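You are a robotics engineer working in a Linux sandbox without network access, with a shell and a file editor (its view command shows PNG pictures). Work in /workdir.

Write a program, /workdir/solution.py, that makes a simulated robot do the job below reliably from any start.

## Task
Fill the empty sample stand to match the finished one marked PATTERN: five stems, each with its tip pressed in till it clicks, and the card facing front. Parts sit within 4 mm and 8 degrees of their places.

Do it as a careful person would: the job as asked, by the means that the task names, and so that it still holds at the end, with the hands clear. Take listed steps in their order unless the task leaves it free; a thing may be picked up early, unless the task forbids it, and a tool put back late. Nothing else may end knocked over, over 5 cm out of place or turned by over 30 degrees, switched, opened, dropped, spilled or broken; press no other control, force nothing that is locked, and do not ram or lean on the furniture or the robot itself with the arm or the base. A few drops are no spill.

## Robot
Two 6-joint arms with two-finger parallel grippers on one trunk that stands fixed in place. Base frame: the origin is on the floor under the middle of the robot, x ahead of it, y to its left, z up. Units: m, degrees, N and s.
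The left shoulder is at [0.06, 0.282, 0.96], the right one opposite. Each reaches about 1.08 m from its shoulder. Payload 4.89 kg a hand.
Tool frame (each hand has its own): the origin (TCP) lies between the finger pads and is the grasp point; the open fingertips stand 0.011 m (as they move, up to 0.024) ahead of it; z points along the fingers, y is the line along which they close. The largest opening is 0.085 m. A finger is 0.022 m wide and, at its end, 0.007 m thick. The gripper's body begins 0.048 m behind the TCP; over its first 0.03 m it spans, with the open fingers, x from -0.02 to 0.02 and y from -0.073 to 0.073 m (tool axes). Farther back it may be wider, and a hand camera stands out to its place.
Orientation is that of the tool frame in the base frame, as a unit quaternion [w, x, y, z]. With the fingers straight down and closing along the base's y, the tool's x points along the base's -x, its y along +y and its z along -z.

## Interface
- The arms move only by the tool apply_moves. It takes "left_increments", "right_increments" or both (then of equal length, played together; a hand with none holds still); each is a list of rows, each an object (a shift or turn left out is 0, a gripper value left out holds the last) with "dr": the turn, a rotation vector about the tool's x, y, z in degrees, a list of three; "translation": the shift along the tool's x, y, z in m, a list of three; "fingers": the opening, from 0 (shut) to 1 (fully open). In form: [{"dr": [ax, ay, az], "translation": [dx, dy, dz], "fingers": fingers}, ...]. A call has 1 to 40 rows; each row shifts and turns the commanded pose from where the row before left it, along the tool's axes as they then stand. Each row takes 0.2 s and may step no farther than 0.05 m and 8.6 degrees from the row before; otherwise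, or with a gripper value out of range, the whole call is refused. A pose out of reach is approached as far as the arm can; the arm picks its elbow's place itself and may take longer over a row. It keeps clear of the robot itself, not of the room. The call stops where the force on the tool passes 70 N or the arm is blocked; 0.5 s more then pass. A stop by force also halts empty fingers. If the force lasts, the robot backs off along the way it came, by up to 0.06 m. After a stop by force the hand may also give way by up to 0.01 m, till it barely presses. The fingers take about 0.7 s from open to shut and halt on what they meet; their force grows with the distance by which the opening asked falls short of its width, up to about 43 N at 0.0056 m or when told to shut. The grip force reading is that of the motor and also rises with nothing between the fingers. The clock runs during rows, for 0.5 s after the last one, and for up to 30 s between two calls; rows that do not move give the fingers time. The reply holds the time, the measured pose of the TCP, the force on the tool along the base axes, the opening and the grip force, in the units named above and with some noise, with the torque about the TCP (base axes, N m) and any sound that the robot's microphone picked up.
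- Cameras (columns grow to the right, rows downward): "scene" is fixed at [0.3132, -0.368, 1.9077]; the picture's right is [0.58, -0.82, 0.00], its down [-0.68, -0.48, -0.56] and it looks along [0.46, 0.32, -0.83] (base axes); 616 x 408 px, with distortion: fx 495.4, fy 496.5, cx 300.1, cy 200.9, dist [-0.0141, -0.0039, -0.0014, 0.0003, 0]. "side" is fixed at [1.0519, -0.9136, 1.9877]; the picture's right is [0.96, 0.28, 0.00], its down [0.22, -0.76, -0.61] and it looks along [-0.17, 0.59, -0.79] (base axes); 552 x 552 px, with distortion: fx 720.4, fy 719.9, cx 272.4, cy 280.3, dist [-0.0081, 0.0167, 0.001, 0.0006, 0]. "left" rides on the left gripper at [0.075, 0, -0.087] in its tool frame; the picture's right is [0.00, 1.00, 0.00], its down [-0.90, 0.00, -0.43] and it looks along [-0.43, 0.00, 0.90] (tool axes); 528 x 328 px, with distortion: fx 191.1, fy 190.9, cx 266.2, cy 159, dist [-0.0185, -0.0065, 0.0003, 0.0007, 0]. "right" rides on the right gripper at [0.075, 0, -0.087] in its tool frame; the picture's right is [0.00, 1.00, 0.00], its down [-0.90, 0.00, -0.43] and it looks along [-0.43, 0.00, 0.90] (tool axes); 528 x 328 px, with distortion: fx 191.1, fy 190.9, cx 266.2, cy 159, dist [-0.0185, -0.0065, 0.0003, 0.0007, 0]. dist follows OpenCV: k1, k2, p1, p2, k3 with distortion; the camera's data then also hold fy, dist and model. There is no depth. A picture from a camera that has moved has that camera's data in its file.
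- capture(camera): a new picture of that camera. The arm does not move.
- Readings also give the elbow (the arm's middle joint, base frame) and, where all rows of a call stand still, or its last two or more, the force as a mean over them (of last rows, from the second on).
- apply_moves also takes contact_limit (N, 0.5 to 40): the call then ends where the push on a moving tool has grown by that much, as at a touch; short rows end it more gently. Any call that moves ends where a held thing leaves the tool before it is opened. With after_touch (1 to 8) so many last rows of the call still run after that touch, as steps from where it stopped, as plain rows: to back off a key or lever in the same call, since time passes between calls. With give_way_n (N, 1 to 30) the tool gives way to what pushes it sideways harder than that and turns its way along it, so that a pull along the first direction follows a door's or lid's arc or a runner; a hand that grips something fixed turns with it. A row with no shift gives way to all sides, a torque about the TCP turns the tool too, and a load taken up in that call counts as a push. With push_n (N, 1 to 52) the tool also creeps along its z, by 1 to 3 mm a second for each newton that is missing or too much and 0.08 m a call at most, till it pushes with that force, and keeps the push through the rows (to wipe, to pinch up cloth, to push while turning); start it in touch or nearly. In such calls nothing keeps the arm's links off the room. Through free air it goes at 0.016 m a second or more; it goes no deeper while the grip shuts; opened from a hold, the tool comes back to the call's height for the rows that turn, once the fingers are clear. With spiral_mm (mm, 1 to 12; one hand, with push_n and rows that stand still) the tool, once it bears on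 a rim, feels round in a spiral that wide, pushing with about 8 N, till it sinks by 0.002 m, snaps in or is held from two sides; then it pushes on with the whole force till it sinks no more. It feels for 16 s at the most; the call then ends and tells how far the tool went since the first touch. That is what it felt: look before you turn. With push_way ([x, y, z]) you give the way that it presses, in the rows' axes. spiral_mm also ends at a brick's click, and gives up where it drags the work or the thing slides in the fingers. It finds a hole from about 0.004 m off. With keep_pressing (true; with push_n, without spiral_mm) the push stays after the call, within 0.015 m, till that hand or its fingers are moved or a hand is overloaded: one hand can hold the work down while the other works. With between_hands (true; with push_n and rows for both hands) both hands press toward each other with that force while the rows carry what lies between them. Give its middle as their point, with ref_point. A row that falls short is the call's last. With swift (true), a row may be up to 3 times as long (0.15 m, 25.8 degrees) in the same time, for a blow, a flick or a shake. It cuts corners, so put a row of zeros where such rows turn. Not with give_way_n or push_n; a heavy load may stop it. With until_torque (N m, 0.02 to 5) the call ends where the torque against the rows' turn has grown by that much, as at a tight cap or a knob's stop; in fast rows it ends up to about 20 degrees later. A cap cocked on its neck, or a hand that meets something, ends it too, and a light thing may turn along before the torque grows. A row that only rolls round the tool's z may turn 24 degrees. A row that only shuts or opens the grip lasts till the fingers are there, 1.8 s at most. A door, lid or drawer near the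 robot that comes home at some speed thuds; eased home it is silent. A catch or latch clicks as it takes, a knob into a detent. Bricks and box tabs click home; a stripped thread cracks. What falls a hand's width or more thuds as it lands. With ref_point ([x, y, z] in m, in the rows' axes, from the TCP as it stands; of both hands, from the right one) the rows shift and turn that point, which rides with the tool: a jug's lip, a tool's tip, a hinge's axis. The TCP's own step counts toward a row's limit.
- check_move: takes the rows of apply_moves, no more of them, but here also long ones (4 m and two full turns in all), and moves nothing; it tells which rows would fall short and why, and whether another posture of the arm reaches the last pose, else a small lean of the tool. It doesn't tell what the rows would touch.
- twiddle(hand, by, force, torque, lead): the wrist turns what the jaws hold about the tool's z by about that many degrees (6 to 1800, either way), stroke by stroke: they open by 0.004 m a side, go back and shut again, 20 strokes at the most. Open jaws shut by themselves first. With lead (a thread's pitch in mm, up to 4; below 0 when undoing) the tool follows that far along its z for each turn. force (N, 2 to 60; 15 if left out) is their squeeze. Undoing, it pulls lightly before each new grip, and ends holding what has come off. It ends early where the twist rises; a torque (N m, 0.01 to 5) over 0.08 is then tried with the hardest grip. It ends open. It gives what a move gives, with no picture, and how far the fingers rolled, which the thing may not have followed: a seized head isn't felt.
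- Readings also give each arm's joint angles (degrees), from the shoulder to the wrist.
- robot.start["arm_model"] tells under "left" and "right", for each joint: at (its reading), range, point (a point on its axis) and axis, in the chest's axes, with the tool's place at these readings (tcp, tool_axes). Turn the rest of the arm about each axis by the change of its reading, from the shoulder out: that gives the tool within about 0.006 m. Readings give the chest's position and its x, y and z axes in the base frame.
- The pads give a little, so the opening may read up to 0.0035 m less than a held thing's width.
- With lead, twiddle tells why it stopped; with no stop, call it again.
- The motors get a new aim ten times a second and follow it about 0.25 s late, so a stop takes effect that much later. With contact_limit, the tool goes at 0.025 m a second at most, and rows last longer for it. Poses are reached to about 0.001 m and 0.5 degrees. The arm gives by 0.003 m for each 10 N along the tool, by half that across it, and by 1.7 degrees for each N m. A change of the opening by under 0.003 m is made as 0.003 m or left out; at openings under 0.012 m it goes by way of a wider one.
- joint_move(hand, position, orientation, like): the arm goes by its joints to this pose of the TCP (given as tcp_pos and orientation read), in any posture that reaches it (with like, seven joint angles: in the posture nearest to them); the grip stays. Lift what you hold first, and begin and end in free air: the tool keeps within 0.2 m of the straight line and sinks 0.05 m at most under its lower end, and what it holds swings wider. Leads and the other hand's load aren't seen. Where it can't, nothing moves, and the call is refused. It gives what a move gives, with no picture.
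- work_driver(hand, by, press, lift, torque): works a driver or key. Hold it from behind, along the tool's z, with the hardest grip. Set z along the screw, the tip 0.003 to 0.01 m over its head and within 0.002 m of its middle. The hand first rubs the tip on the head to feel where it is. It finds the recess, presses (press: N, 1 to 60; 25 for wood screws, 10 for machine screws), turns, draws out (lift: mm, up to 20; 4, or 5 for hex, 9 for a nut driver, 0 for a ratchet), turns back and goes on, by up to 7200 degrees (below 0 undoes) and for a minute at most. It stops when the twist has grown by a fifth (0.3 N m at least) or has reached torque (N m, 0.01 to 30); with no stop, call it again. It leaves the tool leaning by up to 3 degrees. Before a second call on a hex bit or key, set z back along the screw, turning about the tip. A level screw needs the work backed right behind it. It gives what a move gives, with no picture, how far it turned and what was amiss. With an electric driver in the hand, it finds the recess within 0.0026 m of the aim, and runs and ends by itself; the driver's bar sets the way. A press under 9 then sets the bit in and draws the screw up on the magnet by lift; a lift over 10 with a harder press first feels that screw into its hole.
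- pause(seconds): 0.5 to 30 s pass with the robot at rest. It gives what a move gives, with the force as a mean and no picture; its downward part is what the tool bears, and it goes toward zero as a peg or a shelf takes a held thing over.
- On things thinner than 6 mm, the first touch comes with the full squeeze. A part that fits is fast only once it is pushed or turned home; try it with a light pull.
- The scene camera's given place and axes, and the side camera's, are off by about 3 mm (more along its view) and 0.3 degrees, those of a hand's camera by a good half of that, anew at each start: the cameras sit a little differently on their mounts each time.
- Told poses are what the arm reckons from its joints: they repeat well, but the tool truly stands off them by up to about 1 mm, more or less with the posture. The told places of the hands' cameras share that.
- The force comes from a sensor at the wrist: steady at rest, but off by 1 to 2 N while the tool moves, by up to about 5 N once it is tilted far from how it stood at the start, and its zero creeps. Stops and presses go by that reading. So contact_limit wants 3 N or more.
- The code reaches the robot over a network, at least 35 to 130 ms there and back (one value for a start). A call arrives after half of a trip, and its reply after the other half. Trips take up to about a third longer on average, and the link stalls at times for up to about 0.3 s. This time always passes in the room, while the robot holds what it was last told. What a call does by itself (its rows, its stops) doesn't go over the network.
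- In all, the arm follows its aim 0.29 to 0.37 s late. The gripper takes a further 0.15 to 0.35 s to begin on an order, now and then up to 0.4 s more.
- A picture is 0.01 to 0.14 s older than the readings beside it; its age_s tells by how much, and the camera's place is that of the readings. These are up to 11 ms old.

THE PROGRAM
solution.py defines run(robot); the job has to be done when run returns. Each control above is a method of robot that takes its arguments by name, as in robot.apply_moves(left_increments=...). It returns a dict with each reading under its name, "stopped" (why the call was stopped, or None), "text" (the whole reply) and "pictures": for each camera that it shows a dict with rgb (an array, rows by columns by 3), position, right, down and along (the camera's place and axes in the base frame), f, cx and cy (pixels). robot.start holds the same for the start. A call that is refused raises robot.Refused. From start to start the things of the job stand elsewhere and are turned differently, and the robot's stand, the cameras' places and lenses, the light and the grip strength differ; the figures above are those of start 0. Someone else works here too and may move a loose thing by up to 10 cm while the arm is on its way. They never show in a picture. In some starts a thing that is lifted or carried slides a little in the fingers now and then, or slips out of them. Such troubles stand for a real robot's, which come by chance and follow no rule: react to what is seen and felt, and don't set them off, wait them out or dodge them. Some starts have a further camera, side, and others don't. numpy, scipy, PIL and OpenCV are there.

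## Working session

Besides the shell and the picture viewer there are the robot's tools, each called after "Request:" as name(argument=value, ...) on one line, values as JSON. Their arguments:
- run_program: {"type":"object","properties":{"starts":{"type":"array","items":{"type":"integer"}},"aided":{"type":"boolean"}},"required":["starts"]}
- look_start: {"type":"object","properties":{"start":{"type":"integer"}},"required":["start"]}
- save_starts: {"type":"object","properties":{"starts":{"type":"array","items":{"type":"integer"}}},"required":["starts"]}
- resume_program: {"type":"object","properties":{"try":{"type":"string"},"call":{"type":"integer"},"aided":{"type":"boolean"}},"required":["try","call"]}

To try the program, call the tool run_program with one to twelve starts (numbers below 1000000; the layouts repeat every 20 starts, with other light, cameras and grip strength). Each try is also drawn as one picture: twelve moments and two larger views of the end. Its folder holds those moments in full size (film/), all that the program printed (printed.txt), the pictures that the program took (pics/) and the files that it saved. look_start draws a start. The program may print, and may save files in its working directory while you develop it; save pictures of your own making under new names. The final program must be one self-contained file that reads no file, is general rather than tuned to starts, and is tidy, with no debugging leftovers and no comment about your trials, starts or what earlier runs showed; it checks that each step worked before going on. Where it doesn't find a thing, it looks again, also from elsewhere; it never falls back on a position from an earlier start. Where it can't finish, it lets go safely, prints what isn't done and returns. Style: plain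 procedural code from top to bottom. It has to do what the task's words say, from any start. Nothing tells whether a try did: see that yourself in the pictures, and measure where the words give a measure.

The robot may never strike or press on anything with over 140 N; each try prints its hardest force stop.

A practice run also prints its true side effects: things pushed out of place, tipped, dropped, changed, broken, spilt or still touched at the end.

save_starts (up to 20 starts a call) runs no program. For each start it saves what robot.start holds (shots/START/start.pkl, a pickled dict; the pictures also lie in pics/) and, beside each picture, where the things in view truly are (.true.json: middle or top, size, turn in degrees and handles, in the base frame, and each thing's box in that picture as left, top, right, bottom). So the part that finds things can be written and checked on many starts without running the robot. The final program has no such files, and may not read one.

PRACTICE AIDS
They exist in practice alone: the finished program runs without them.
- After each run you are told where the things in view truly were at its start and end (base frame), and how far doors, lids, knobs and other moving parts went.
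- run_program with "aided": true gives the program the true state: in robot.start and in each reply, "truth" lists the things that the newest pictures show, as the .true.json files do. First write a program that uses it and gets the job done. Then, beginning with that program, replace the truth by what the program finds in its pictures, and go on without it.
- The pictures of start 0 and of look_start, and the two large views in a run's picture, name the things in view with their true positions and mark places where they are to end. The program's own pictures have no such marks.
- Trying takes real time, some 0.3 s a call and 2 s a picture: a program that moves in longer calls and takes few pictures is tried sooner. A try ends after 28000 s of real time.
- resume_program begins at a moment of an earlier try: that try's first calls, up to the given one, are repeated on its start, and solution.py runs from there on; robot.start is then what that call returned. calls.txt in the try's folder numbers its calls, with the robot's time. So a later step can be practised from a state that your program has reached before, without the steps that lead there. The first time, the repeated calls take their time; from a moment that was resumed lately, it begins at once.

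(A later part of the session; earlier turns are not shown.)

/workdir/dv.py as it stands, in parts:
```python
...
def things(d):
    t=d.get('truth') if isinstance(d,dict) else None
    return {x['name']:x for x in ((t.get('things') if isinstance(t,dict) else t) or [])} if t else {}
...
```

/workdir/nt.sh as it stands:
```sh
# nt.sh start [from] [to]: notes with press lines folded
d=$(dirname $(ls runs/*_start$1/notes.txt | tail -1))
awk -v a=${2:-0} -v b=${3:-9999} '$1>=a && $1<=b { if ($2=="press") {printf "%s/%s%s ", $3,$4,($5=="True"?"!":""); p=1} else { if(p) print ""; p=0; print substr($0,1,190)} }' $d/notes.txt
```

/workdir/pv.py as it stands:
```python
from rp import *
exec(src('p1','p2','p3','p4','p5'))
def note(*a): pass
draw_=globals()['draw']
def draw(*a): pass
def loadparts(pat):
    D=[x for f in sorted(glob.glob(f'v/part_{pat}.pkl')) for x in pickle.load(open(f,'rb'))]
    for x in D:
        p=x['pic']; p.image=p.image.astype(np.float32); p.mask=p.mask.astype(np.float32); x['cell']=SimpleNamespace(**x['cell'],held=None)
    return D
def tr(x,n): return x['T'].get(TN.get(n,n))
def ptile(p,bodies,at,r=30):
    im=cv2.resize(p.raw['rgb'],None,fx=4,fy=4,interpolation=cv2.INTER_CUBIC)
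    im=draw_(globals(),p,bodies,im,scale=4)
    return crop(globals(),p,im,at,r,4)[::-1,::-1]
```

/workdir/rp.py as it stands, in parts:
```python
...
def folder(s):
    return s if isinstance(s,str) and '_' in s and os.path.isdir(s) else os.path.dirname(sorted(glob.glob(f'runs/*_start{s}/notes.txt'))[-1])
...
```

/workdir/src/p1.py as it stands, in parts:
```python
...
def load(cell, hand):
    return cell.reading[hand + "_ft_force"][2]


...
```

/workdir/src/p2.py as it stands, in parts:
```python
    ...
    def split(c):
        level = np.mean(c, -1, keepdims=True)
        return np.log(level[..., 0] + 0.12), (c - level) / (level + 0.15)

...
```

```bash
cd /workdir; cat pk.py; grep -h "fits" runs/030_start16[0156]/notes.txt runs/030_start178/notes.txt | grep -v "0.75[0-9]\] \[" | grep "brush\|tip" | cut -c1-130 | head -40; python3 - <<'E'
import glob,numpy as np,collections
S=collections.defaultdict(list)
for f in glob.glob('runs/0[23]*_start*/notes.txt'):
    if int(f[5:8])<26: continue
    N=[l for l in open(f).read().split('\n') if ' held ' in l[:10] or ' peck ' in l[:10]]
    for a,b in zip(N,N[1:]):
        if ' held ' in a[:10] and ' peck ' in b[:10]:
            w=a.split(); k=3 if w[2]=='card' else 5 if w[2]=='steel' else 4; S[w[2]].append((float(w[k]),f[5:8]+'_'+f[14:17]+':'+w[0]))
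for k,v in S.items(): v.sort(); print(k,len(v),v[:4],v[len(v)//2][0])
E
```

```text
# crops of captures round a thing's true place: pk.py start:call:name ...
from pv import *
ims=[];tags=[];C={}
for a in sys.argv[1:]:
    s,i,n=a.split(':'); i=int(i); L=C.setdefault(s,None) or loadlog(s); C[s]=L
    T={}
    for j in range(i+1): T.update(things(L[j][2]))
    n=next(k for k in [*RODS,'card'] if k.startswith(n)); t=T.get(TN.get(n,n)) or next(things(r)[TN.get(n,n)] for _,_,r in L[i:] if TN.get(n,n) in things(r))
    raw=list(L[i][2]['pictures'].values())[0]; p=SimpleNamespace(raw=raw,eye=np.array(raw['position']),axes=np.array([raw['right'],raw['down'],raw['along']]))
    im=cv2.resize(raw['rgb'],None,fx=3,fy=3,interpolation=cv2.INTER_CUBIC); im=np.uint8(255*(im/255)**0.8)
    ims.append(crop(globals(),p,im,t['centre'],52,3)[::-1,::-1]); tags.append('%s:%d'%(s,i))
sheet(ims,4,'v/a.png',1,tags)
296 fits 3 [[mas 1.2]] mascara brush [0.833 -0.123 0.774] [-0.935 0.346 -0.070] None
623 fits 3 [[mas 0.797]] mascara brush [0.833 -0.122 0.774] [-0.941 0.332 -0.070] None
667 fits 3 [[mas 0.679]] mascara brush [0.990 0.030 0.764] [0.262 -0.723 -0.640] None
673 fits 3 [[mas 0.851]] mascara brush [0.936 0.292 0.776] [0.726 0.029 -0.687] None
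719 fits 3 [[mas 0.566]] mascara brush [0.786 0.239 0.764] [-0.070 -0.987 -0.147] None
35 fits 3 [[mas 0.288] [sil 0.328]] silicone tip [0.808 -0.129 0.749] [-0.325 0.929 -0.178] None
47 fits 2 [[mas 1.2]] mascara brush [0.922 0.057 0.782] [-0.034 -0.999 0.028] None
281 fits 3 [[sil 1.6]] silicone tip [0.869 -0.314 0.770] [0.207 -0.948 -0.242] None
300 fits 3 [[sil 1.3]] silicone tip [0.757 -0.074 0.766] [0.000 0.000 1.0] None
490 fits 3 [[flo 1.8]] flocked tip [0.885 -0.184 0.769] [-0.092 -0.996 -0.017] None
517 fits 3 [[flo 1.7]] flocked tip [0.886 -0.184 0.769] [-0.088 -0.996 -0.017] None
243 fits 3 [[mas 1.1]] mascara brush [0.892 -0.199 0.785] [-0.020 -0.996 0.089] None
511 fits 3 [[lip 1.4]] lip brush [0.854 -0.014 0.774] [-0.157 -0.986 0.052] None
35 fits 3 [[lip 0.435] [mas 0.784]] mascara brush [0.806 -0.465 0.761] [0.261 -0.868 -0.423] None
47 fits 3 [[mas 0.635]] mascara brush [0.842 -0.220 0.774] [0.953 -0.295 -0.070] None
324 fits 3 [[flo 1.8]] flocked tip [0.843 -0.133 0.774] [-0.920 -0.392 -0.017] None
586 fits 3 [[mas 0.892]] mascara brush [0.873 -0.070 0.774] [-0.205 -0.976 -0.070] None
593 fits 3 [[mas 0.826]] mascara brush [0.897 -0.037 0.774] [-0.183 -0.981 -0.070] None
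599 fits 3 [[mas 0.799]] mascara brush [0.918 0.285 0.770] [-0.618 -0.010 0.786] None
604 fits 2 [[mas 0.712]] mascara brush [0.923 0.070 0.794] [0.601 0.176 -0.779] None
666 fits 2 [[mas 0.719]] mascara brush [0.988 0.035 0.766] [0.246 -0.823 -0.512] None
674 fits 3 [[mas 0.789]] mascara brush [0.898 -0.044 0.788] [0.000 0.000 1.0] None
681 fits 3 [[mas 0.944]] mascara brush [0.864 -0.182 0.774] [-0.315 -0.946 -0.070] None
721 fits 3 [[mas 0.693]] mascara brush [0.844 -0.220 0.774] [0.955 -0.289 -0.070] None
pink 23 [(0.014, '030_166:120'), (0.078, '030_166:147'), (1.5, '026_121:54'), (1.5, '026_133:54')] 1.6
white 24 [(1.3, '026_124:116'), (1.5, '026_130:84'), (1.5, '026_133:76'), (1.5, '026_137:120')] 1.5
blue 22 [(1.3, '026_121:101'), (1.3, '026_121:128'), (1.3, '026_128:167'), (1.3, '026_133:98')] 1.3
gold 21 [(1.4, '026_121:156'), (1.4, '026_133:120'), (1.4, '026_137:164'), (1.4, '026_149:163')] 1.5
green 23 [(1.2, '026_137:186'), (1.2, '030_179:309'), (1.3, '026_133:142'), (1.3, '026_143:153')] 1.4
silicone 17 [(0.541, '030_179:333'), (0.555, '026_128:283'), (0.579, '030_166:390'), (0.682, '030_161:324')] 1.5
lip 16 [(0.744, '028_146:624'), (0.927, '028_146:492'), (1.4, '030_165:325'), (1.5, '026_139:543')] 1.6
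flocked 22 [(0.647, '030_179:366'), (0.707, '030_177:312'), (0.74, '028_141:707'), (0.751, '028_144:476')] 0.957
card 15 [(0.785, '026_121:349'), (0.849, '028_144:691'), (0.934, '028_142:506'), (0.951, '026_137:350')] 1.1
steel 19 [(0.592, '030_160:807'), (0.626, '026_133:398'), (0.643, '030_178:342'), (0.723, '030_163:422')] 0.86
mascara 12 [(1.1, '026_139:460'), (1.2, '026_121:426'), (1.3, '030_166:595'), (1.5, '026_137:218')] 1.6
```

```bash
cd /workdir; sh nt.sh 166 60 167 | grep -v "spot\|card\|standing" | cut -c1-170 | head -50; python3 pk.py 166:98:pink 166:117:pink 166:120:pink 166:119:pink 179:332:sil 179:333:sil 166:389:sil 166:390:sil 2>&1 | tail -3;  sh nt.sh 179 315 345 | cut -c1-170
```

```text
69 suspects [[1.3 0.856 0.126] [0.550 0.783 0.248] [0.273 0.924 0.437] [0.258 0.898 -0.133] [0.251 0.900 -0.331] [0.236 0.909 0.231]]
76 fits 3 [[pin 1.4]] pink stem [0.875 0.119 0.782] [0.854 -0.246 0.459] None
78 sight pink stem 1.7 [0.788 -0.042 0.000]
81 pick pink stem left False -0.374
82 width 6.4
83 lift -0.100
96 fits 3 [[pin 1.3]] pink stem [0.757 -0.041 0.759] [0.258 0.965 -0.035] None
98 sight pink stem 1.5 [0.395 -2.2 0.000]
101 pick pink stem right False 0.073
102 width 6.0
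103 lift -0.100
108 goal pink stem 0.706 0.686 [1.2 -0.798 -0.742] [-0.017 0.071 0.115] [-0.939 -0.357 -0.655]
111 held pink stem 0.008 0 0.169 [-5.9 -0.161 7.5] [0.239 -0.739 -0.000]
114 held pink stem 0.049 -20 0.223 [25.8 0.133 5.7] [-0.912 -21.7 -0.161]
117 held pink stem 0.013 0 0.139 [-5.1 0.279 5.4] [0.675 0.402 0.000]
120 held pink stem 0.014 0 0.148 [-3.7 -0.073 9.8] [-0.278 0.619 -0.000]
121 peck [0.000 0.000]
122 lower False -5.8
124 peck [-4.4 0.000]
125 lower False -4.5
127 peck [4.4 0.000]
128 lower False -5.5
130 peck [0.000 0.000]
131 lower False -5.9
133 peck [-2.0 -3.6]
134 lower False -5.0
136 peck [-2.0 3.6]
137 lower False -5.1
141 goal pink stem 0.653 0.630 [1.4 -0.768 -1.1] [-0.023 0.084 0.092] [-0.604 -0.233 -0.462]
144 held pink stem 0.178 0 0.242 [-4.9 0.299 7.9] [0.832 0.444 0.000]
147 held pink stem 0.078 0 0.195 [-4.7 0.058 7.9] [0.123 0.217 0.000]
148 peck [0.000 0.000]
149 lower False -6.2
151 peck [-4.4 0.000]
152 lower False -5.3
154 peck [4.4 0.000]
155 lower False -6.4
157 peck [0.000 0.000]
158 lower False -5.7
160 peck [-2.0 -3.6]
161 lower False -5.2
163 peck [-2.0 3.6]
164 lower False -6.5
166 SETBACK the pink stem would not go in
317 sight silicone tip 0.779 [0.001 0.500 0.000]
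320 pick silicone tip right False -0.156
321 width 10.4
322 lift -0.300
327 goal silicone tip 0.454 0.526 [0.396 0.103 0.216] [-0.039 -0.002 0.000] [-0.367 0.252 -0.550]
330 held silicone tip 0.524 0 0.640 [0.606 0.503 1.5] [2.6 -0.061 0.000]
333 held silicone tip 0.541 0 0.632 [0.231 0.495 1.6] [2.7 -0.284 0.000]
334 peck [0.000 0.000]
3.6/5.0 4.3/4.8 5.4/4.4 5.3/3.3 7.3/2.9 8.3/2.4 6.4/-0.613! 
```

```bash
cd /workdir; python3 pk.py 166:92:pink 166:94:pink 166:96:pink 166:98:pink 166:107:pink 166:111:pink 179:332:sil 179:333:sil 2>&1 | tail -3
```

```text
(no output)
```

View /workdir/v/a.png

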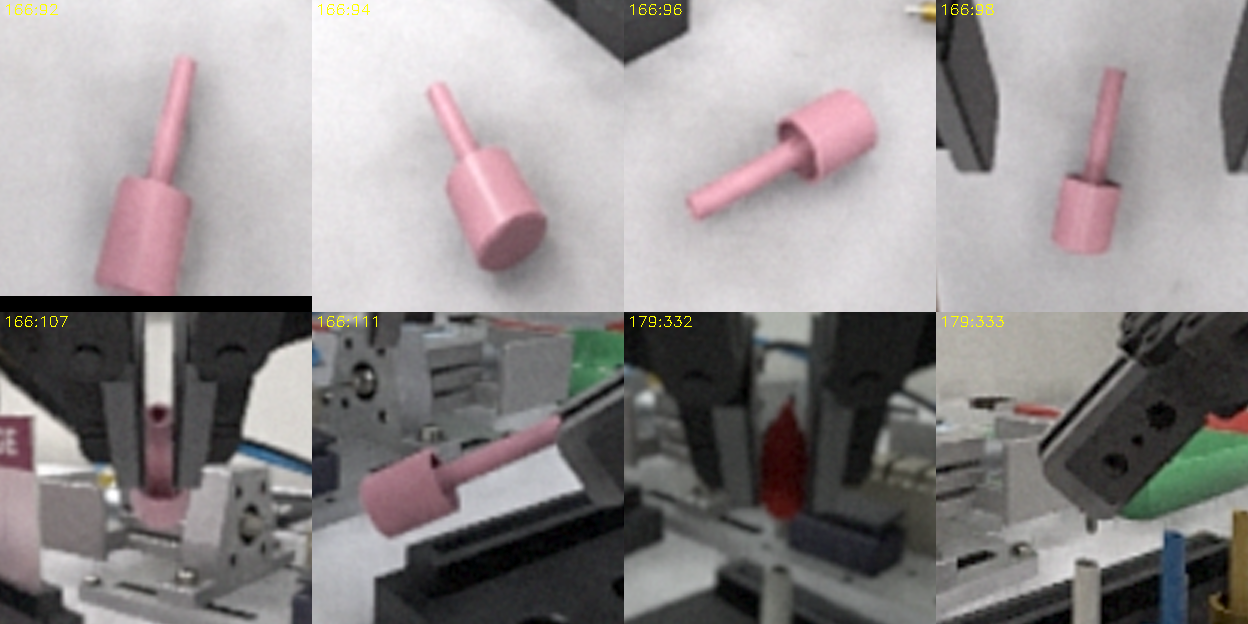

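```bash
cd /workdir; cat > tt.py <<'E'
# truth of one thing along calls: tt.py start from to name hand
from rp import *
from scipy.spatial.transform import Rotation as R
s,a,b,name,h=sys.argv[1:6]; L=pickle.load(open(folder(s)+'/log.pkl','rb'))
for i in range(int(a),int(b)+1):
    n,k,r=L[i]
    if not isinstance(r,dict): continue
    t=[v for kk,v in things(r).items() if kk.startswith(name) or kk.startswith('large '+name)]
    w,x,y,z=r[h+'_orientation']; M=R.from_quat([x,y,z,w]).as_matrix(); p=np.array(r[h+'_tcp_pos'])
    print(i,n[:5],''.join(kk[0] for kk in k),len(next(iter(k.values()))),p,'z',M[:,2].round(2),'o %.1f'%(r[h+'_opening']*1000),np.array(r[h+'_ft_force']),r.get('heard') or '',*[(np.array(v['centre']),v['tilt'],((np.array(v['centre'])-p)@M*1000).round(0)) for v in t[:1]],str(r.get('stopped') or '')[:40])
E
python3 tt.py 166 100 108 pink right | sed 's/array//g'; python3 tt.py 161 284 296 silic right | sed 's/array//g';  python3 tt.py 160 266 271 masc right | sed 's/array//g'; python3 tt.py 177 230 235 silic right | sed 's/array//g'
```

```text
100 apply rc 9 [ 0.762 -0.02   0.784] z [-0.02 -0.64 -0.76] o 22.4 [0.6 2.3 0.4]  (([ 0.756, -0.041,  0.759]), 90, ([ 1.,  5., 33.])) 
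101 apply rc 5 [ 0.762 -0.02   0.776] z [-0.03 -0.64 -0.77] o 22.4 [0.5 2.  0.3]  (([ 0.756, -0.041,  0.759]), 90, ([ 5.,  5., 27.])) 
102 apply r 1 [ 0.762 -0.02   0.776] z [-0.03 -0.64 -0.77] o 6.0 [0.6 1.9 0.3]  (([ 0.761, -0.043,  0.759]), 90, ([ 7.,  0., 28.])) 
103 apply r 5 [ 0.762 -0.02   0.786] z [-0.03 -0.64 -0.77] o 6.0 [0.4 2.1 0. ]  (([ 0.761, -0.043,  0.769]), 90, ([ 7.,  0., 28.])) 
104 apply r 6 [ 0.762 -0.019  0.801] z [-0.03 -0.64 -0.77] o 6.0 [ 0.2  1.5 -0.2]  (([ 0.761, -0.043,  0.784]), 90, ([ 7.,  0., 28.])) 
105 apply r 26 [0.844 0.112 0.865] z [ 0.62  0.49 -0.62] o 6.0 [-2.3 -0.2 -1.4]  (([0.879, 0.14 , 0.845]), 59, ([-12.,  -0.,  48.])) 
106 apply l 22 [0.844 0.112 0.865] z [ 0.62  0.49 -0.62] o 6.0 [-2.2 -0.4 -1.6]  (([0.879, 0.14 , 0.845]), 59, ([-12.,   0.,  48.])) 
284 apply r 4 [ 0.862 -0.315  0.828] z [ 0.  0. -1.] o 38.0 [ 0.8 -0.3 -0.3]  (([ 0.87 , -0.313,  0.77 ]), 103, ([-8.,  1., 58.])) 
285 apply rc 9 [ 0.862 -0.315  0.797] z [ 0.  0. -1.] o 38.0 [ 0.5 -0.3 -0.5]  (([ 0.87 , -0.313,  0.77 ]), 103, ([-8.,  0., 27.])) 
286 apply rc 5 [ 0.862 -0.315  0.789] z [ 0.  0. -1.] o 38.0 [0.8 0.2 0.3]  (([ 0.87 , -0.313,  0.77 ]), 103, ([-8.,  1., 19.])) 
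287 apply r 1 [ 0.862 -0.315  0.789] z [ 0.  0. -1.] o 26.4 [ 0.9 -0.3  2.9]  (([ 0.87 , -0.315,  0.771]), 113, ([-8., -1., 18.])) 
288 apply r 5 [ 0.863 -0.316  0.799] z [ 0. -0. -1.] o 10.1 [0.6 0.  0.3]  (([ 0.87 , -0.315,  0.78 ]), 176, ([-7., -1., 19.])) 
289 apply r 6 [ 0.863 -0.316  0.813] z [ 0. -0. -1.] o 10.1 [ 0.5  0.2 -1. ]  (([ 0.87 , -0.315,  0.794]), 176, ([-7., -1., 19.])) 
290 apply r 16 [ 0.752 -0.079  0.814] z [ 0.  0. -1.] o 10.1 [ 0.3 -0.1  0. ]  (([ 0.758, -0.074,  0.795]), 176, ([-8., -1., 19.])) 
291 apply rc 25 [ 0.752 -0.079  0.785] z [ 0.  0. -1.] o 10.1 [0.4 0.4 0.4]  (([ 0.757, -0.074,  0.766]), 176, ([-7., -0., 19.])) stopped in row 17 (right hand): the forc
292 apply r 4 [ 0.752 -0.079  0.786] z [ 0.  0. -1.] o 10.1 [ 0.5  0.  -0.2]  (([ 0.757, -0.074,  0.767]), 176, ([-7., -0., 19.])) 
293 apply r 1 [ 0.752 -0.079  0.786] z [ 0.  0. -1.] o 22.0 [ 0.4  0.2 -0.5]  (([ 0.757, -0.075,  0.765]), 180, ([-6., -1., 21.])) 
294 apply r 7 [ 0.751 -0.079  0.806] z [ 0.  0. -1.] o 22.0 [ 0.6 -0.1 -0.9]  (([ 0.757, -0.075,  0.765]), 180, ([-7., -1., 41.])) 
295 apply r 16 [ 0.756 -0.017  0.865] z [-0.    0.34 -0.94] o 18.8 [ 0.5 -0.8  0.2]  (([ 0.757, -0.075,  0.765]), 180, ([88., -1., 74.])) 
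266 apply rc 27 [ 0.93  -0.15   0.782] z [ 0.  0. -1.] o 43.9 [-0.9 -0.7 -0.1]  (([ 0.938, -0.151,  0.754]), 94, ([-8.,  0., 28.])) 
267 apply rc 5 [ 0.93  -0.15   0.774] z [ 0.  0. -1.] o 43.9 [-1.1 -0.8  0.3]  (([ 0.938, -0.151,  0.754]), 94, ([-8., -1., 20.])) 
268 apply r 1 [ 0.93  -0.15   0.774] z [ 0.  0. -1.] o 35.2 [-1.  -0.7  0.3]  (([ 0.938, -0.151,  0.756]), 91, ([-8., -1., 18.])) 
269 apply r 5 [ 0.93  -0.15   0.783] z [ 0.  0. -1.] o 35.2 [-1.2 -1.  -0.7]  (([ 0.939, -0.151,  0.766]), 91, ([-9., -1., 17.])) 
270 apply r 6 [ 0.93  -0.15   0.798] z [ 0.  0. -1.] o 35.2 [-1.  -1.  -0.2]  (([ 0.939, -0.151,  0.781]), 91, ([-9., -0., 17.])) 
271 apply r 15 [ 0.751 -0.227  0.815] z [-0. -0. -1.] o 21.6 [-0.8 -1.1  0. ]  (([ 0.833, -0.123,  0.774]), 94, ([-132.,   16.,   41.])) stopped in row 15 (right hand): the held
230 apply rc 9 [ 0.798 -0.367  0.782] z [-0.  0. -1.] o 36.9 [0.4 0.8 0.7]  (([ 0.799, -0.361,  0.756]), 88, ([ 6.,  1., 26.])) 
231 apply rc 5 [ 0.798 -0.367  0.774] z [-0.  0. -1.] o 36.9 [0.6 0.7 0.4]  (([ 0.799, -0.361,  0.756]), 88, ([ 6.,  0., 18.])) 
232 apply r 1 [ 0.798 -0.367  0.774] z [-0.  0. -1.] o 28.9 [0.1 0.7 0.8]  (([ 0.799, -0.361,  0.756]), 87, ([ 6.,  0., 19.])) 
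233 apply r 5 [ 0.798 -0.367  0.784] z [-0.  0. -1.] o 28.9 [ 0.3 -0.2 -0.2]  (([ 0.799, -0.361,  0.765]), 87, ([ 6.,  1., 19.])) 
234 apply r 6 [ 0.797 -0.367  0.799] z [-0.  0. -1.] o 28.9 [ 0.7  1.4 -0.4]  (([ 0.799, -0.361,  0.78 ]), 87, ([ 6.,  1., 19.])) 
235 apply r 26 [ 0.73  -0.065  0.85 ] z [-0.01 -0.   -1.  ] o 0.0 [0.4 0.6 0. ] thud (([ 0.722, -0.097,  0.756]), 81, ([ 28., -18.,  94.])) stopped in row 24 (right hand): the heldTraceback (most recent call last):
  File "/workdir/tt.py", line 9, in <module>
    w,x,y,z=r[h+'_orientation']; M=R.from_quat([x,y,z,w]).as_matrix(); p=np.array(r[h+'_tcp_pos'])
            ~^^^^^^^^^^^^^^^^^^
KeyError: 'right_orientation'
Traceback (most recent call last):
  File "/workdir/tt.py", line 9, in <module>
    w,x,y,z=r[h+'_orientation']; M=R.from_quat([x,y,z,w]).as_matrix(); p=np.array(r[h+'_tcp_pos'])
            ~^^^^^^^^^^^^^^^^^^
KeyError: 'right_orientation'
```

```bash
cd /workdir; wc -l src/*.py; cat src/p1*.py src/p2*.py
```

```text
   19 src/c1.py
   22 src/c2.py
   62 src/dev.py
  302 src/p1.py
  243 src/p2.py
  474 src/p3.py
  250 src/p4.py
  571 src/p5.py
 1943 total
"""Fill the empty sample stand to match the one marked PATTERN.

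Lengths are in metres and angles in degrees.  A pose is (position, rotation matrix) in the base
frame; a "spot" is (x, y, yaw) of a thing that stands flat on the bench, with its own x pointing
away from the robot.
"""
import functools
import itertools
from types import SimpleNamespace

import cv2
import numpy as np
from scipy.optimize import linear_sum_assignment
from scipy.spatial import cKDTree
from scipy.spatial.transform import Rotation

# ---------------------------------------------------------------- geometry

UP = np.array([0.0, 0.0, 1.0])
FINGERS_DOWN = np.diag([-1.0, 1.0, -1.0])
BENCH = 0.75
SKYLINE = 0.875


class Setback(Exception):
    """A step did not work out; the job goes on after a fresh look."""


def unit(v):
    return np.asarray(v, float) / max(np.linalg.norm(v), 1e-12)


def turn(axis, degrees=1.0):
    return Rotation.from_rotvec(np.asarray(axis, float) * degrees, degrees=True).as_matrix()


def heading(degrees):
    return np.array([np.cos(np.radians(degrees)), np.sin(np.radians(degrees)), 0.0])


def bearing(v):
    return np.degrees(np.arctan2(v[1], v[0]))


def wrap(degrees):
    return (degrees + 180.0) % 360.0 - 180.0


def swing(a, b):
    """Rotation vector of the shortest turn from direction a to direction b."""
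    cross = np.cross(unit(a), unit(b))
    return unit(cross) * np.degrees(np.arctan2(np.linalg.norm(cross), unit(a) @ unit(b)))


def tool(azimuth, tilt, roll=0.0):
    """Fingers down, leaning to point along the azimuth; the camera is on the rear side."""
    return turn(UP, azimuth) @ turn([1, 0, 0], roll) @ turn([0, 1, 0], -tilt) @ FINGERS_DOWN


def on_bench(spot):
    return np.array([spot[0], spot[1], BENCH]), turn(UP, spot[2])


def carry(pose, points):
    return np.asarray(points, float) @ pose[1].T + pose[0]


def local(pose, points):
    return (np.asarray(points, float) - pose[0]) @ pose[1]


def compose(outer, inner):
    return carry(outer, inner[0]), outer[1] @ inner[1]


def inverse(pose):
    return -pose[0] @ pose[1], pose[1].T


def shifted(pose, by):
    return pose[0] + np.asarray(by, float), pose[1]


def grid(*axes):
    return np.array(list(itertools.product(*axes)), float)


def span(reach, step):
    return np.arange(-round(reach / step), round(reach / step) + 1) * step


def block(x, y, z):
    """Corners of a box given in mm."""
    return grid(x, y, z) / 1000


def lathe(*profile, at=(0, 0)):
    """Points of a convex round body from (height, radius) pairs in mm."""
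    return np.array([[at[0] + r * np.cos(a), at[1] + r * np.sin(a), h] for h, r in profile
                     for a in np.arange(24) * np.pi / 12]) / 1000


# ---------------------------------------------------------------- reach and clearance

SIDE = {"left": 1, "right": -1}
OTHER = {"left": "right", "right": "left"}
SHOULDER = {hand: np.array([0.06, side * 0.42, 0.96]) for hand, side in SIDE.items()}
JOINT_LOW = np.array([-165, -90, 14, -60, 20, -170])
JOINT_HIGH = np.array([165, 105, 160, 268, 160, 170])
FULL_OPENING = 0.085
EMPTY = 0.0008


def wrist_and_pan(hand, pose):
    """The centre of the wrist, and the heading of the plane in which the arm bends."""
    wrist = pose[0] - 0.242 * pose[1][:, 2]
    away = wrist - SHOULDER[hand]
    return wrist, bearing(away) + SIDE[hand] * np.degrees(np.arcsin(0.134 / max(np.hypot(*away[:2]), 0.2)))


def posture(hand, pose):
    """Joint angles and the centres of the wrist's housings, or None if out of reach."""
    side, axes, (wrist, pan) = SIDE[hand], pose[1], wrist_and_pan(hand, pose)
    away = wrist - SHOULDER[hand]
    if np.hypot(*away[:2]) < 0.2:
        return None
    ahead, across = heading(pan), heading(pan + 90)
    link = unit(np.cross(axes[:, 2], across))
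    out, high = (away - 0.1 * link) @ ahead, (away - 0.1 * link)[2]
    bend = (out ** 2 + high ** 2 - 0.425 ** 2 - 0.392 ** 2) / (2 * 0.425 * 0.392)
    if abs(bend) >= 1:
        return None
    elbow = np.arccos(bend)
    lift = np.arctan2(out, high) - np.arctan2(0.392 * np.sin(elbow), 0.425 + 0.392 * bend)
    level = np.cross(across, link)
    joints = np.degrees([
        -side * np.radians(pan), lift, elbow, lift + elbow - np.arctan2(-link[2], link @ ahead),
        np.pi / 2 + np.arctan2(side * np.cross(level, axes[:, 2]) @ link, level @ axes[:, 2]),
        np.arctan2(side * np.cross(link, axes[:, 0]) @ axes[:, 2], -link @ axes[:, 0])])
    if (joints < JOINT_LOW).any() or (joints > JOINT_HIGH).any():
        return None
    housing = wrist - 0.1 * link
    return joints, np.array([wrist, housing, housing + side * 0.134 * across])


def within_reach(hand, pose):
    """The pose, drawn in toward the shoulder as far as it takes to reach it."""
    inward = unit((SHOULDER[hand] - pose[0]) * [1, 1, 0])
    nearer = (shifted(pose, back * inward) for back in np.arange(0, 0.25, 0.005))
    return next((trial for trial in nearer if posture(hand, trial)), pose)


def finger_end(opening):
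    """How far the fingertips stand ahead of the TCP."""
    return np.sqrt(0.0571 ** 2 - (opening / 2 - 0.0052) ** 2) - 0.0329


def hand_sections(opening):
    """The gripper as lofts of (z, x from, x to, half width) in mm."""
    end, half = finger_end(opening) * 1000, opening * 500
    return [[(end, -11, 11, half + 8), (end - 5, -11, 11, half + 13), (end - 22, -11, 11, half + 15),
             (end - 25, -17, 17, half + 22), (end - 44, -19, 19, half + 34),
             (-65, -20, 20, 66 + 0.3 * half), (-80, -36, 36, 60), (-95, -39, 39, 42),
             (-200, -42, 42, 42)],
            [(-79, -58, -30, 26), (-121, -58, -30, 26)],
            [(-79, 40, 104, 15), (-113, 40, 104, 15)]]


@functools.lru_cache(None)
def hand_points(opening):
    """Points on the gripper's surface, in the tool frame."""
    points = []
    for loft in hand_sections(opening):
        for a, b in zip(loft, loft[1:]):
            for z, x0, x1, y in np.linspace(a, b, int((a[0] - b[0]) / 10) + 2):
                xs = np.linspace(x0, x1, int((x1 - x0) / 9) + 2)
                ys = np.linspace(-y, y, int(y / 4.5) + 2)
                points += [block(xs, (-y, y), [z]), block((x0, x1), ys, [z])]
    return np.vstack(points)


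def prism(spot, x, y, height):
    """An obstacle on the bench: a box given in mm in the frame of a spot."""
    centre = carry(on_bench(spot), [sum(x) / 2000, sum(y) / 2000, 0])
    return [centre[0], centre[1], *heading(spot[2])[:2], (x[1] - x[0]) / 2000, (y[1] - y[0]) / 2000,
            BENCH + height / 1000]


def distance(points, prisms):
    """Distance from each point to the nearest obstacle; negative inside one."""
    x, y, cos, sin, half_x, half_y, top = np.array(prisms).T
    dx, dy = points[:, :1] - x, points[:, 1:2] - y
    gaps = np.array([abs(dx * cos + dy * sin) - half_x, abs(dy * cos - dx * sin) - half_y,
                     points[:, 2:] - top])
    return (np.linalg.norm(np.maximum(gaps, 0), axis=0) + np.minimum(gaps.max(0), 0)).min(1)


def clearance(hand, pose, shape, prisms):
    """Least gap between the hand and the obstacles; -1 if the pose is out of reach."""
    arm = posture(hand, pose)
    if arm is None or posture(hand, shifted(pose, 0.03 * UP)) is None:
        return -1.0
    points = carry(pose, shape)
    return min(distance(points, prisms).min(), points[shape[:, 2] < -0.04, 2].min() - BENCH,
               distance(arm[1], prisms).min() - 0.07, arm[1][:, 2].min() - BENCH - 0.07)


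# ---------------------------------------------------------------- motion

def measured(cell, hand):
    w, x, y, z = cell.reading[hand + "_orientation"]
    return np.array(cell.reading[hand + "_tcp_pos"]), Rotation.from_quat([x, y, z, w]).as_matrix()


def opening(cell, hand):
    return float(np.clip(cell.reading[hand + "_opening"], 0, FULL_OPENING))


def load(cell, hand):
    return cell.reading[hand + "_ft_force"][2]


def lean_and_azimuth(axes):
    lean = swing(-UP, axes[:, 2])
    return lean, bearing((turn(lean, -1) @ axes @ FINGERS_DOWN)[:, 0])


def poses_between(hand, start, goal, step):
    """A straight path on which the wrist rolls the way that keeps it inside its range."""
    (lean0, azimuth0), (lean1, azimuth1) = lean_and_azimuth(start[1]), lean_and_azimuth(goal[1])
    pan0, pan1 = wrist_and_pan(hand, start)[1], wrist_and_pan(hand, goal)[1]
    twist = wrap(azimuth1 - pan1) - wrap(azimuth0 - pan0) + pan1 - pan0
    first, last = posture(hand, start), posture(hand, goal)
    if first and last:
        change = last[0] - first[0]
        twist += 360 * round((SIDE[hand] * (change[5] - change[0]) - twist) / 360)
    count = int(np.ceil(max(np.linalg.norm(goal[0] - start[0]) / step - 1e-3,
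                            (np.linalg.norm(lean1 - lean0) + abs(twist)) / 8 - 1e-3, 1)))
    return [(start[0] + (goal[0] - start[0]) * t,
             turn(lean0 + (lean1 - lean0) * t) @ tool(azimuth0 + twist * t, 0))
            for t in np.arange(1, count + 1) / count]


def move(cell, hand, *goals, step=0.03, fingers=None, rest=1, touch=None):
    """Go through the poses in straight lines.  Returns True if a touch ended the move.

    The robot takes rows to 0.1 mm and 0.01 degrees, so the commanded pose is tracked with rows
    that are rounded likewise."""
    path = [cell.aim[hand]]
    for goal in goals:
        path += poses_between(hand, path[-1], goal, step)
    path = path[1:] + [path[-1]] * rest
    options = {"contact_limit": touch} if touch else {}
    for first in range(0, len(path), 40):
        rows = []
        for position, axes in path[first:first + 40]:
            here, facing = cell.aim[hand]
            shift = np.round((position - here) @ facing, 4)
            spin = np.round(Rotation.from_matrix(facing.T @ axes).as_rotvec(degrees=True), 2)
            cell.aim[hand] = here + facing @ shift, facing @ turn(spin)
            rows.append({"translation": shift.tolist(), "dr": spin.tolist()})
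        if fingers is not None:
            rows[0]["fingers"] = min(fingers / FULL_OPENING, 1.0)
        cell.reading = cell.robot.apply_moves(**{hand + "_increments": rows}, **options)
        cell.clicked |= "snap" in str(cell.reading.get("heard"))
        stopped = cell.reading["stopped"]
        if stopped:
            cell.aim[hand] = measured(cell, hand)
        if cell.held and opening(cell, cell.held.hand) < EMPTY:
            name, cell.held = cell.held.name, None
            raise Setback(f"the {name} slipped out of the fingers")
        if stopped and touch:
            return True
        if stopped:
            raise Setback(f"the {hand} hand's move was cut short: {stopped}")
    return False


def set_fingers(cell, hand, width):
    move(cell, hand, fingers=width)
    return opening(cell, hand)


def travel(cell, hand, goal, fingers=None):
    """Rise clear of everything on the bench, cross over, and come straight down.  Tells if the goal was reached."""
    start, shape = cell.aim[hand], hand_points(0)
    if cell.held and cell.held.hand == hand:
        shape = np.vstack([shape, carry(cell.held.grip, np.vstack(SHAPES[cell.held.name]))])
    hang = max(-(shape @ axes[2]).min() for _, axes in [start, *poses_between(hand, start, goal, 1)])
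    up, over = (shifted(pose, max(SKYLINE + hang - pose[0][2], 0) * UP) for pose in (start, goal))
    path = [pose for a, b in ((start, up), (up, over), (over, goal)) for pose in poses_between(hand, a, b, 0.03)]
    move(cell, hand, *(within_reach(hand, pose) for pose in path), step=0.045, fingers=fingers)
    error = measured(cell, hand)[0] - cell.aim[hand][0]
    cell.aim[hand] = shifted(cell.aim[hand], error if np.linalg.norm(error) > 0.002 else error / 2)
    return np.linalg.norm(cell.aim[hand][0] - goal[0]) < 0.01


def park(cell, hand):
    goal = np.array([0.45, SIDE[hand] * 0.5, 1.0]), tool(0, 0)
    if np.linalg.norm(cell.aim[hand][0] - goal[0]) > 0.01:
        travel(cell, hand, goal)

# ---------------------------------------------------------------- pictures

def picture(cell, hand, raw):
    """A hand camera's picture, with its hand's pose and with colours relative to the bench's."""
    place, mount = cell.mounts[hand]
    axes = np.array([raw["right"], raw["down"], raw["along"]], float)
    facing = axes.T @ mount
    pose = np.array(raw["position"], float) - facing @ place, facing
    pic = SimpleNamespace(hand=hand, raw=raw, axes=axes, pose=pose, image=raw["rgb"].astype(np.float32),
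                          eye=carry(pose, place + cell.lens_shift[hand]))
    pic.mask = open_view(pic, finger_bodies(pose, opening(cell, hand)), 1)
    points = grid(np.arange(*cell.area[:2], 0.005), np.arange(*cell.area[2:], 0.005), [BENCH])
    pixels = project(pic, points[ground(cell, points) == BENCH])
    bare = pic.mask * open_view(pic, [body for name in cell.spots for body in bodies_of(cell, name, cell.spots[name])])
    colours = sample(pic.image, pixels)[sample(bare, pixels) > 0.99]
    if len(colours) > 100:
        ranked = colours[np.argsort(colours.sum(1))]
        cell.white[hand] = ranked[int(0.55 * len(ranked)):int(0.8 * len(ranked))].mean(0)
    pic.image /= cell.white[hand]
    return pic


def take(cell, hand):
    return picture(cell, hand, cell.robot.capture(camera=hand)["pictures"][hand])


def pads(end, width, half=11, thick=8):
    return [block((-half, half), (s * width * 500, s * (width * 500 + thick)),
                  (end * 1000 - 37.5, end * 1000)) for s in (-1, 1)]


def finger_bodies(pose, width):
    """Convex bodies that cover the two fingers."""
    end, half = finger_end(width) * 1000, width * 500
    bodies = pads(end / 1000, width, 10.3)
    for s in (-1, 1):
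        bodies.append(block((-11, 10), (s * (half + 7), s * (half + 15)), (end - 50, end - 12)))
        bodies.append(np.vstack([block((-17, 17), (s * (half + 4), s * (half + 23)), [end - 30]),
                                 block((-19, 14), (s * 3, s * 72), [-62])]))
    bodies.append(block((-20, 14), (-45, 45), (-62, -48)))
    return [carry(pose, body) for body in bodies]


def flatten(pic, points):
    seen = (points - pic.eye) @ pic.axes.T
    return seen[..., :2] / np.maximum(seen[..., 2:], 1e-3)


def project(pic, points):
    x, y = np.moveaxis(np.clip(flatten(pic, points), -2.5, 2.5), -1, 0)
    k1, k2, p1, p2, k3 = pic.raw["dist"]
    r2 = x * x + y * y
    gain = 1 + np.minimum(r2, 3) * (k1 + np.minimum(r2, 3) * (k2 + np.minimum(r2, 3) * k3))
    return np.stack([pic.raw["f"] * (x * gain + 2 * p1 * x * y + p2 * (r2 + 2 * x * x)) + pic.raw["cx"],
                     pic.raw["fy"] * (y * gain + p1 * (r2 + 2 * y * y) + 2 * p2 * x * y) + pic.raw["cy"]],
                    -1) - 0.5


def sample(image, pixels):
    """Bilinear look-up; zero outside the picture."""
    flat = np.asarray(pixels, np.float32).reshape(-1, 2)
    padded = np.pad(flat, ((0, -len(flat) % 1024 + 1024), (0, 0))).reshape(-1, 1024, 2)
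    values = cv2.remap(image, padded[..., 0], padded[..., 1], cv2.INTER_LINEAR)
    return values.reshape(-1, *image.shape[2:])[:len(flat)].reshape(pixels.shape[:-1] + image.shape[2:])


def blur(image, sigma):
    return cv2.GaussianBlur(image, (0, 0), sigma)


def open_view(pic, bodies, margin=2):
    """Mask of the pixels that the bodies don't cover."""
    mask = np.ones(pic.image.shape[:2], np.uint8)
    for body in bodies:
        if ((body - pic.eye) @ pic.axes[2]).min() > 0.005:
            cv2.fillConvexPoly(mask, cv2.convexHull(np.round(project(pic, body)).astype(np.int32)), 0)
    size = np.ones((2 * margin + 1,) * 2, np.uint8)
    return cv2.erode(mask, size, borderValue=0).astype(np.float32)


def changes(view, empty):
    """The view with only what has come into it since the empty picture was taken."""
    gain = np.median((view.image + 0.05) / (empty.image + 0.05), axis=(0, 1))
    return SimpleNamespace(**{**vars(view), "image": view.image - gain * empty.image})


def close_up(pic, point):
    """The part of a picture round a point, as an ideal camera that looks straight there would see it.

    Its "grain" holds the doubled direction of the edge at each pixel, and the mask."""
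    along = unit(point - pic.eye)
    right = unit(np.cross(pic.axes[1], along))
    axes, focal = np.array([right, np.cross(along, right), along]), 1.25 * pic.raw["f"]
    columns, rows = np.meshgrid(np.arange(200) - 99.5, np.arange(200) - 99.5)
    pixels = project(pic, pic.eye + np.dstack([columns / focal, rows / focal, np.ones_like(rows)]) @ axes)
    image, mask = sample(pic.image, pixels), sample(pic.mask, pixels)
    down, across = np.gradient(blur(image, 1), axis=(0, 1))
    grain = ((across + 1j * down) ** 2).sum(-1) / ((across ** 2 + down ** 2).sum(-1) + 0.015 ** 2)
    glints = np.tanh((blur(image, 1.3) - blur(image, 4)).mean(-1) / 0.08)
    return SimpleNamespace(eye=pic.eye, axes=axes, raw=dict(f=focal, fy=focal, cx=100, cy=100, dist=[0] * 5),
                           image=image, mask=mask, glints=cv2.dilate(glints, np.ones((3, 3))),
                           grain=np.float32(np.dstack([grain.real, grain.imag, mask])))


def nearness(pic, points):
    """A weight that favours the pictures taken from close by."""
    return (0.3 / np.linalg.norm(points - pic.eye, axis=-1)) ** 4


def likeness(colours, wanted, shade=0.35, tint=0.12):
    """1 where the colours are the wanted one, falling to 0; shading counts less than hue."""
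    def split(c):
        level = np.mean(c, -1, keepdims=True)
        return np.log(level[..., 0] + 0.12), (c - level) / (level + 0.15)

    (level, hue), (level0, hue0) = split(colours), split(np.array(wanted))
    slack = tint + 0.25 * np.linalg.norm(hue0, axis=-1)
    return np.exp(-0.5 * ((level - level0) ** 2 / shade ** 2 + ((hue - hue0) ** 2).sum(-1) / slack ** 2))


# ---------------------------------------------------------------- fitting models to edges

def outline(pic, bodies):
    """Points along the silhouettes of convex bodies, as weights on the bodies' stacked corners.

    Returns the two corner indices and the fraction for each point, and its normal in the picture.
    Points that another body covers are left out."""
    corners = np.vstack(bodies)
    flat = flatten(pic, corners) * pic.raw["f"]
    firsts = np.cumsum([0] + [len(body) for body in bodies])
    hulls = [a + cv2.convexHull(flat[a:b].astype(np.float32), returnPoints=False)[:, 0]
             for a, b in zip(firsts, firsts[1:])]
    found = []
    for hull in hulls:
        after = np.roll(hull, -1)
        run = np.r_[0, np.cumsum(np.linalg.norm(flat[after] - flat[hull], axis=1))]
        count = int(np.clip(run[-1] / 1.5, 8, 300))
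        along = (np.arange(count) + 0.5) * run[-1] / count
        i = np.clip(np.searchsorted(run, along) - 1, 0, len(hull) - 1)
        a, b, part = hull[i], after[i], (along - run[i]) / (run[i + 1] - run[i] + 1e-12)
        at = flat[a] + (flat[b] - flat[a]) * part[:, None]
        keep = np.ones(count, bool)
        for other in hulls:
            if other is not hull:
                edge = flat[np.roll(other, -1)] - flat[other]
                out = edge[:, ::-1] * [1, -1] / (np.linalg.norm(edge, axis=1, keepdims=True) + 1e-12)
                keep &= ((at[:, None] - flat[other]) * out).sum(-1).max(1) > 0.7
        found.append((a[keep], b[keep], part[keep]))
    a, b, part = (np.concatenate(column) for column in zip(*found))
    edge = flat[b] - flat[a]
    return a, b, part[:, None], edge[:, ::-1] * [1, -1] / (np.linalg.norm(edge, axis=1)[:, None] + 1e-12)


def edge_offsets(pic, pixels, normals, reach):
    """Distance in pixels along each normal to the strongest near edge, and its strength."""
    steps = np.arange(-reach - 1, reach + 1.01, 0.5)
    line = pixels[:, None] + steps[:, None] * normals[:, None]
    tangent = (normals[:, ::-1] * [1, -1])[:, None]
    profile = sum(sample(pic.image, line + k * tangent) for k in (-0.8, 0, 0.8)) / 3
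    slope = np.linalg.norm(profile[:, 2:] - profile[:, :-2], axis=-1)
    peak = (slope[:, 1:-1] >= slope[:, 2:]) & (slope[:, 1:-1] >= slope[:, :-2])
    best = np.argmax(peak * slope[:, 1:-1] * np.exp(-0.85 * (steps[2:-2] / reach) ** 2), 1)
    rows = np.arange(len(slope))
    before, at, after = (slope[rows, best + k] for k in range(3))
    finer = 0.25 * np.clip((before - after) / np.minimum(before - 2 * at + after, -1e-6), -1, 1)
    return steps[2:-2][best] + finer, at * peak[rows, best]


def fit(pics, model, guess, spread, reaches=(3, 2, 1.5, 1.5), contrast=0.1):
    """Adjust the numbers of model(numbers, pic) -> bodies till the outlines lie on edges.

    Returns the numbers and the share of the visible outline that has an edge under it."""
    guess, spread = np.array(guess, float), np.array(spread, float)
    numbers = guess
    for reach in reaches:
        slopes, offsets, weights = [], [], []
        for pic in pics:
            a, b, part, normals = outline(pic, model(numbers, pic))
            pixels = []
            for trial in [numbers, *(numbers + np.diag(spread) / 100)]:
                corners = np.vstack(model(trial, pic))
                pixels.append(project(pic, corners[a] * (1 - part) + corners[b] * part))
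            seen = sample(pic.mask, pixels[0]) > 0.99
            offset, strength = edge_offsets(pic, pixels[0], normals, reach)
            slopes.append(100 * ((np.array(pixels[1:]) - pixels[0]) * normals).sum(-1).T[seen])
            offsets.append(offset[seen])
            weights.append(np.minimum(strength[seen] / contrast, 1) ** 2)
        slopes, offsets, weights = np.vstack(slopes), np.concatenate(offsets), np.concatenate(weights)
        if len(offsets) < 8:
            return guess, 0.0
        step = np.zeros(len(guess))
        for scale in (reach, reach / 2, reach / 3, max(reach / 4, 0.4)):
            trust = weights / (1 + ((offsets - slopes @ step) / scale) ** 2) ** 2
            step = np.linalg.solve(slopes.T @ (slopes * trust[:, None]) + np.eye(len(guess)) / 2,
                                   slopes.T @ (trust * offsets) + (guess - numbers) / spread / 2)
        numbers = numbers + step * spread
    return numbers, float(np.mean(weights * (abs(offsets - slopes @ step) < 0.7)))


def edge_scores(pics, bodies, shifts, contrast=0.1):
    """For each shift of the bodies, how well their outlines meet edges (0 to 1)."""
    total, count = np.zeros(len(shifts)), np.zeros(len(shifts))
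    corners = np.vstack(bodies)
    for pic in pics:
        a, b, part, normals = outline(pic, bodies)
        pixels = project(pic, corners[a] * (1 - part) + corners[b] * part + shifts[:, None])
        smooth = blur(pic.image, 0.7)
        step = sample(smooth, pixels + 0.7 * normals) - sample(smooth, pixels - 0.7 * normals)
        seen = sample(pic.mask, pixels) > 0.99
        total += (np.tanh(np.linalg.norm(step, axis=-1) / (2 * contrast)) * seen).sum(1)
        count += seen.sum(1)
    return total / np.maximum(count, 0.5 * count.max() + 10)


def agreement(views, bodies, shifts):
    """For each shift of the bodies, how well their outlines follow the grain of the close-ups (-1 to 1)."""
    total, count = np.zeros(len(shifts)), np.zeros(len(shifts))
    corners = np.vstack(bodies)
    for view in views:
        a, b, part, normals = outline(view, bodies)
        pixels = project(view, corners[a] * (1 - part) + corners[b] * part + shifts[:, None])
        (cos, sin, seen), (x, y) = np.moveaxis(sample(view.grain, pixels), -1, 0), normals.T
        total += (seen * (cos * (x * x - y * y) + sin * 2 * x * y)).sum(1)
        count += seen.sum(1)
    return total / np.maximum(count, 0.5 * count.max() + 10)


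def calibrate(cell, hand, pics):
    """Find the camera's true place on the hand from the open fingers in its pictures."""
    bare = [SimpleNamespace(**{**vars(pic), "mask": open_view(pic, finger_bodies(pic.pose, FULL_OPENING)[2:], 1)})
            for pic in pics]
    shape = pads(0.0099, FULL_OPENING, 9.1)
    steps = span(0.005, 0.001)
    shifts = grid(steps, steps, 2 * steps) @ cell.mounts[hand][1]
    scores = sum(edge_scores([pic], [carry(pic.pose, pad) for pad in shape], -shifts @ pic.pose[1].T, 0.25)
                 for pic in bare)
    shift, _ = fit(bare, lambda n, pic: [carry(pic.pose, pad - n) for pad in shape],
                   shifts[scores.argmax()], [0.003] * 3, contrast=0.2)
    cell.lens_shift[hand] = cell.lens_shift[hand] + shift
    for pic in pics:
        pic.eye = pic.eye + pic.pose[1] @ shift
```

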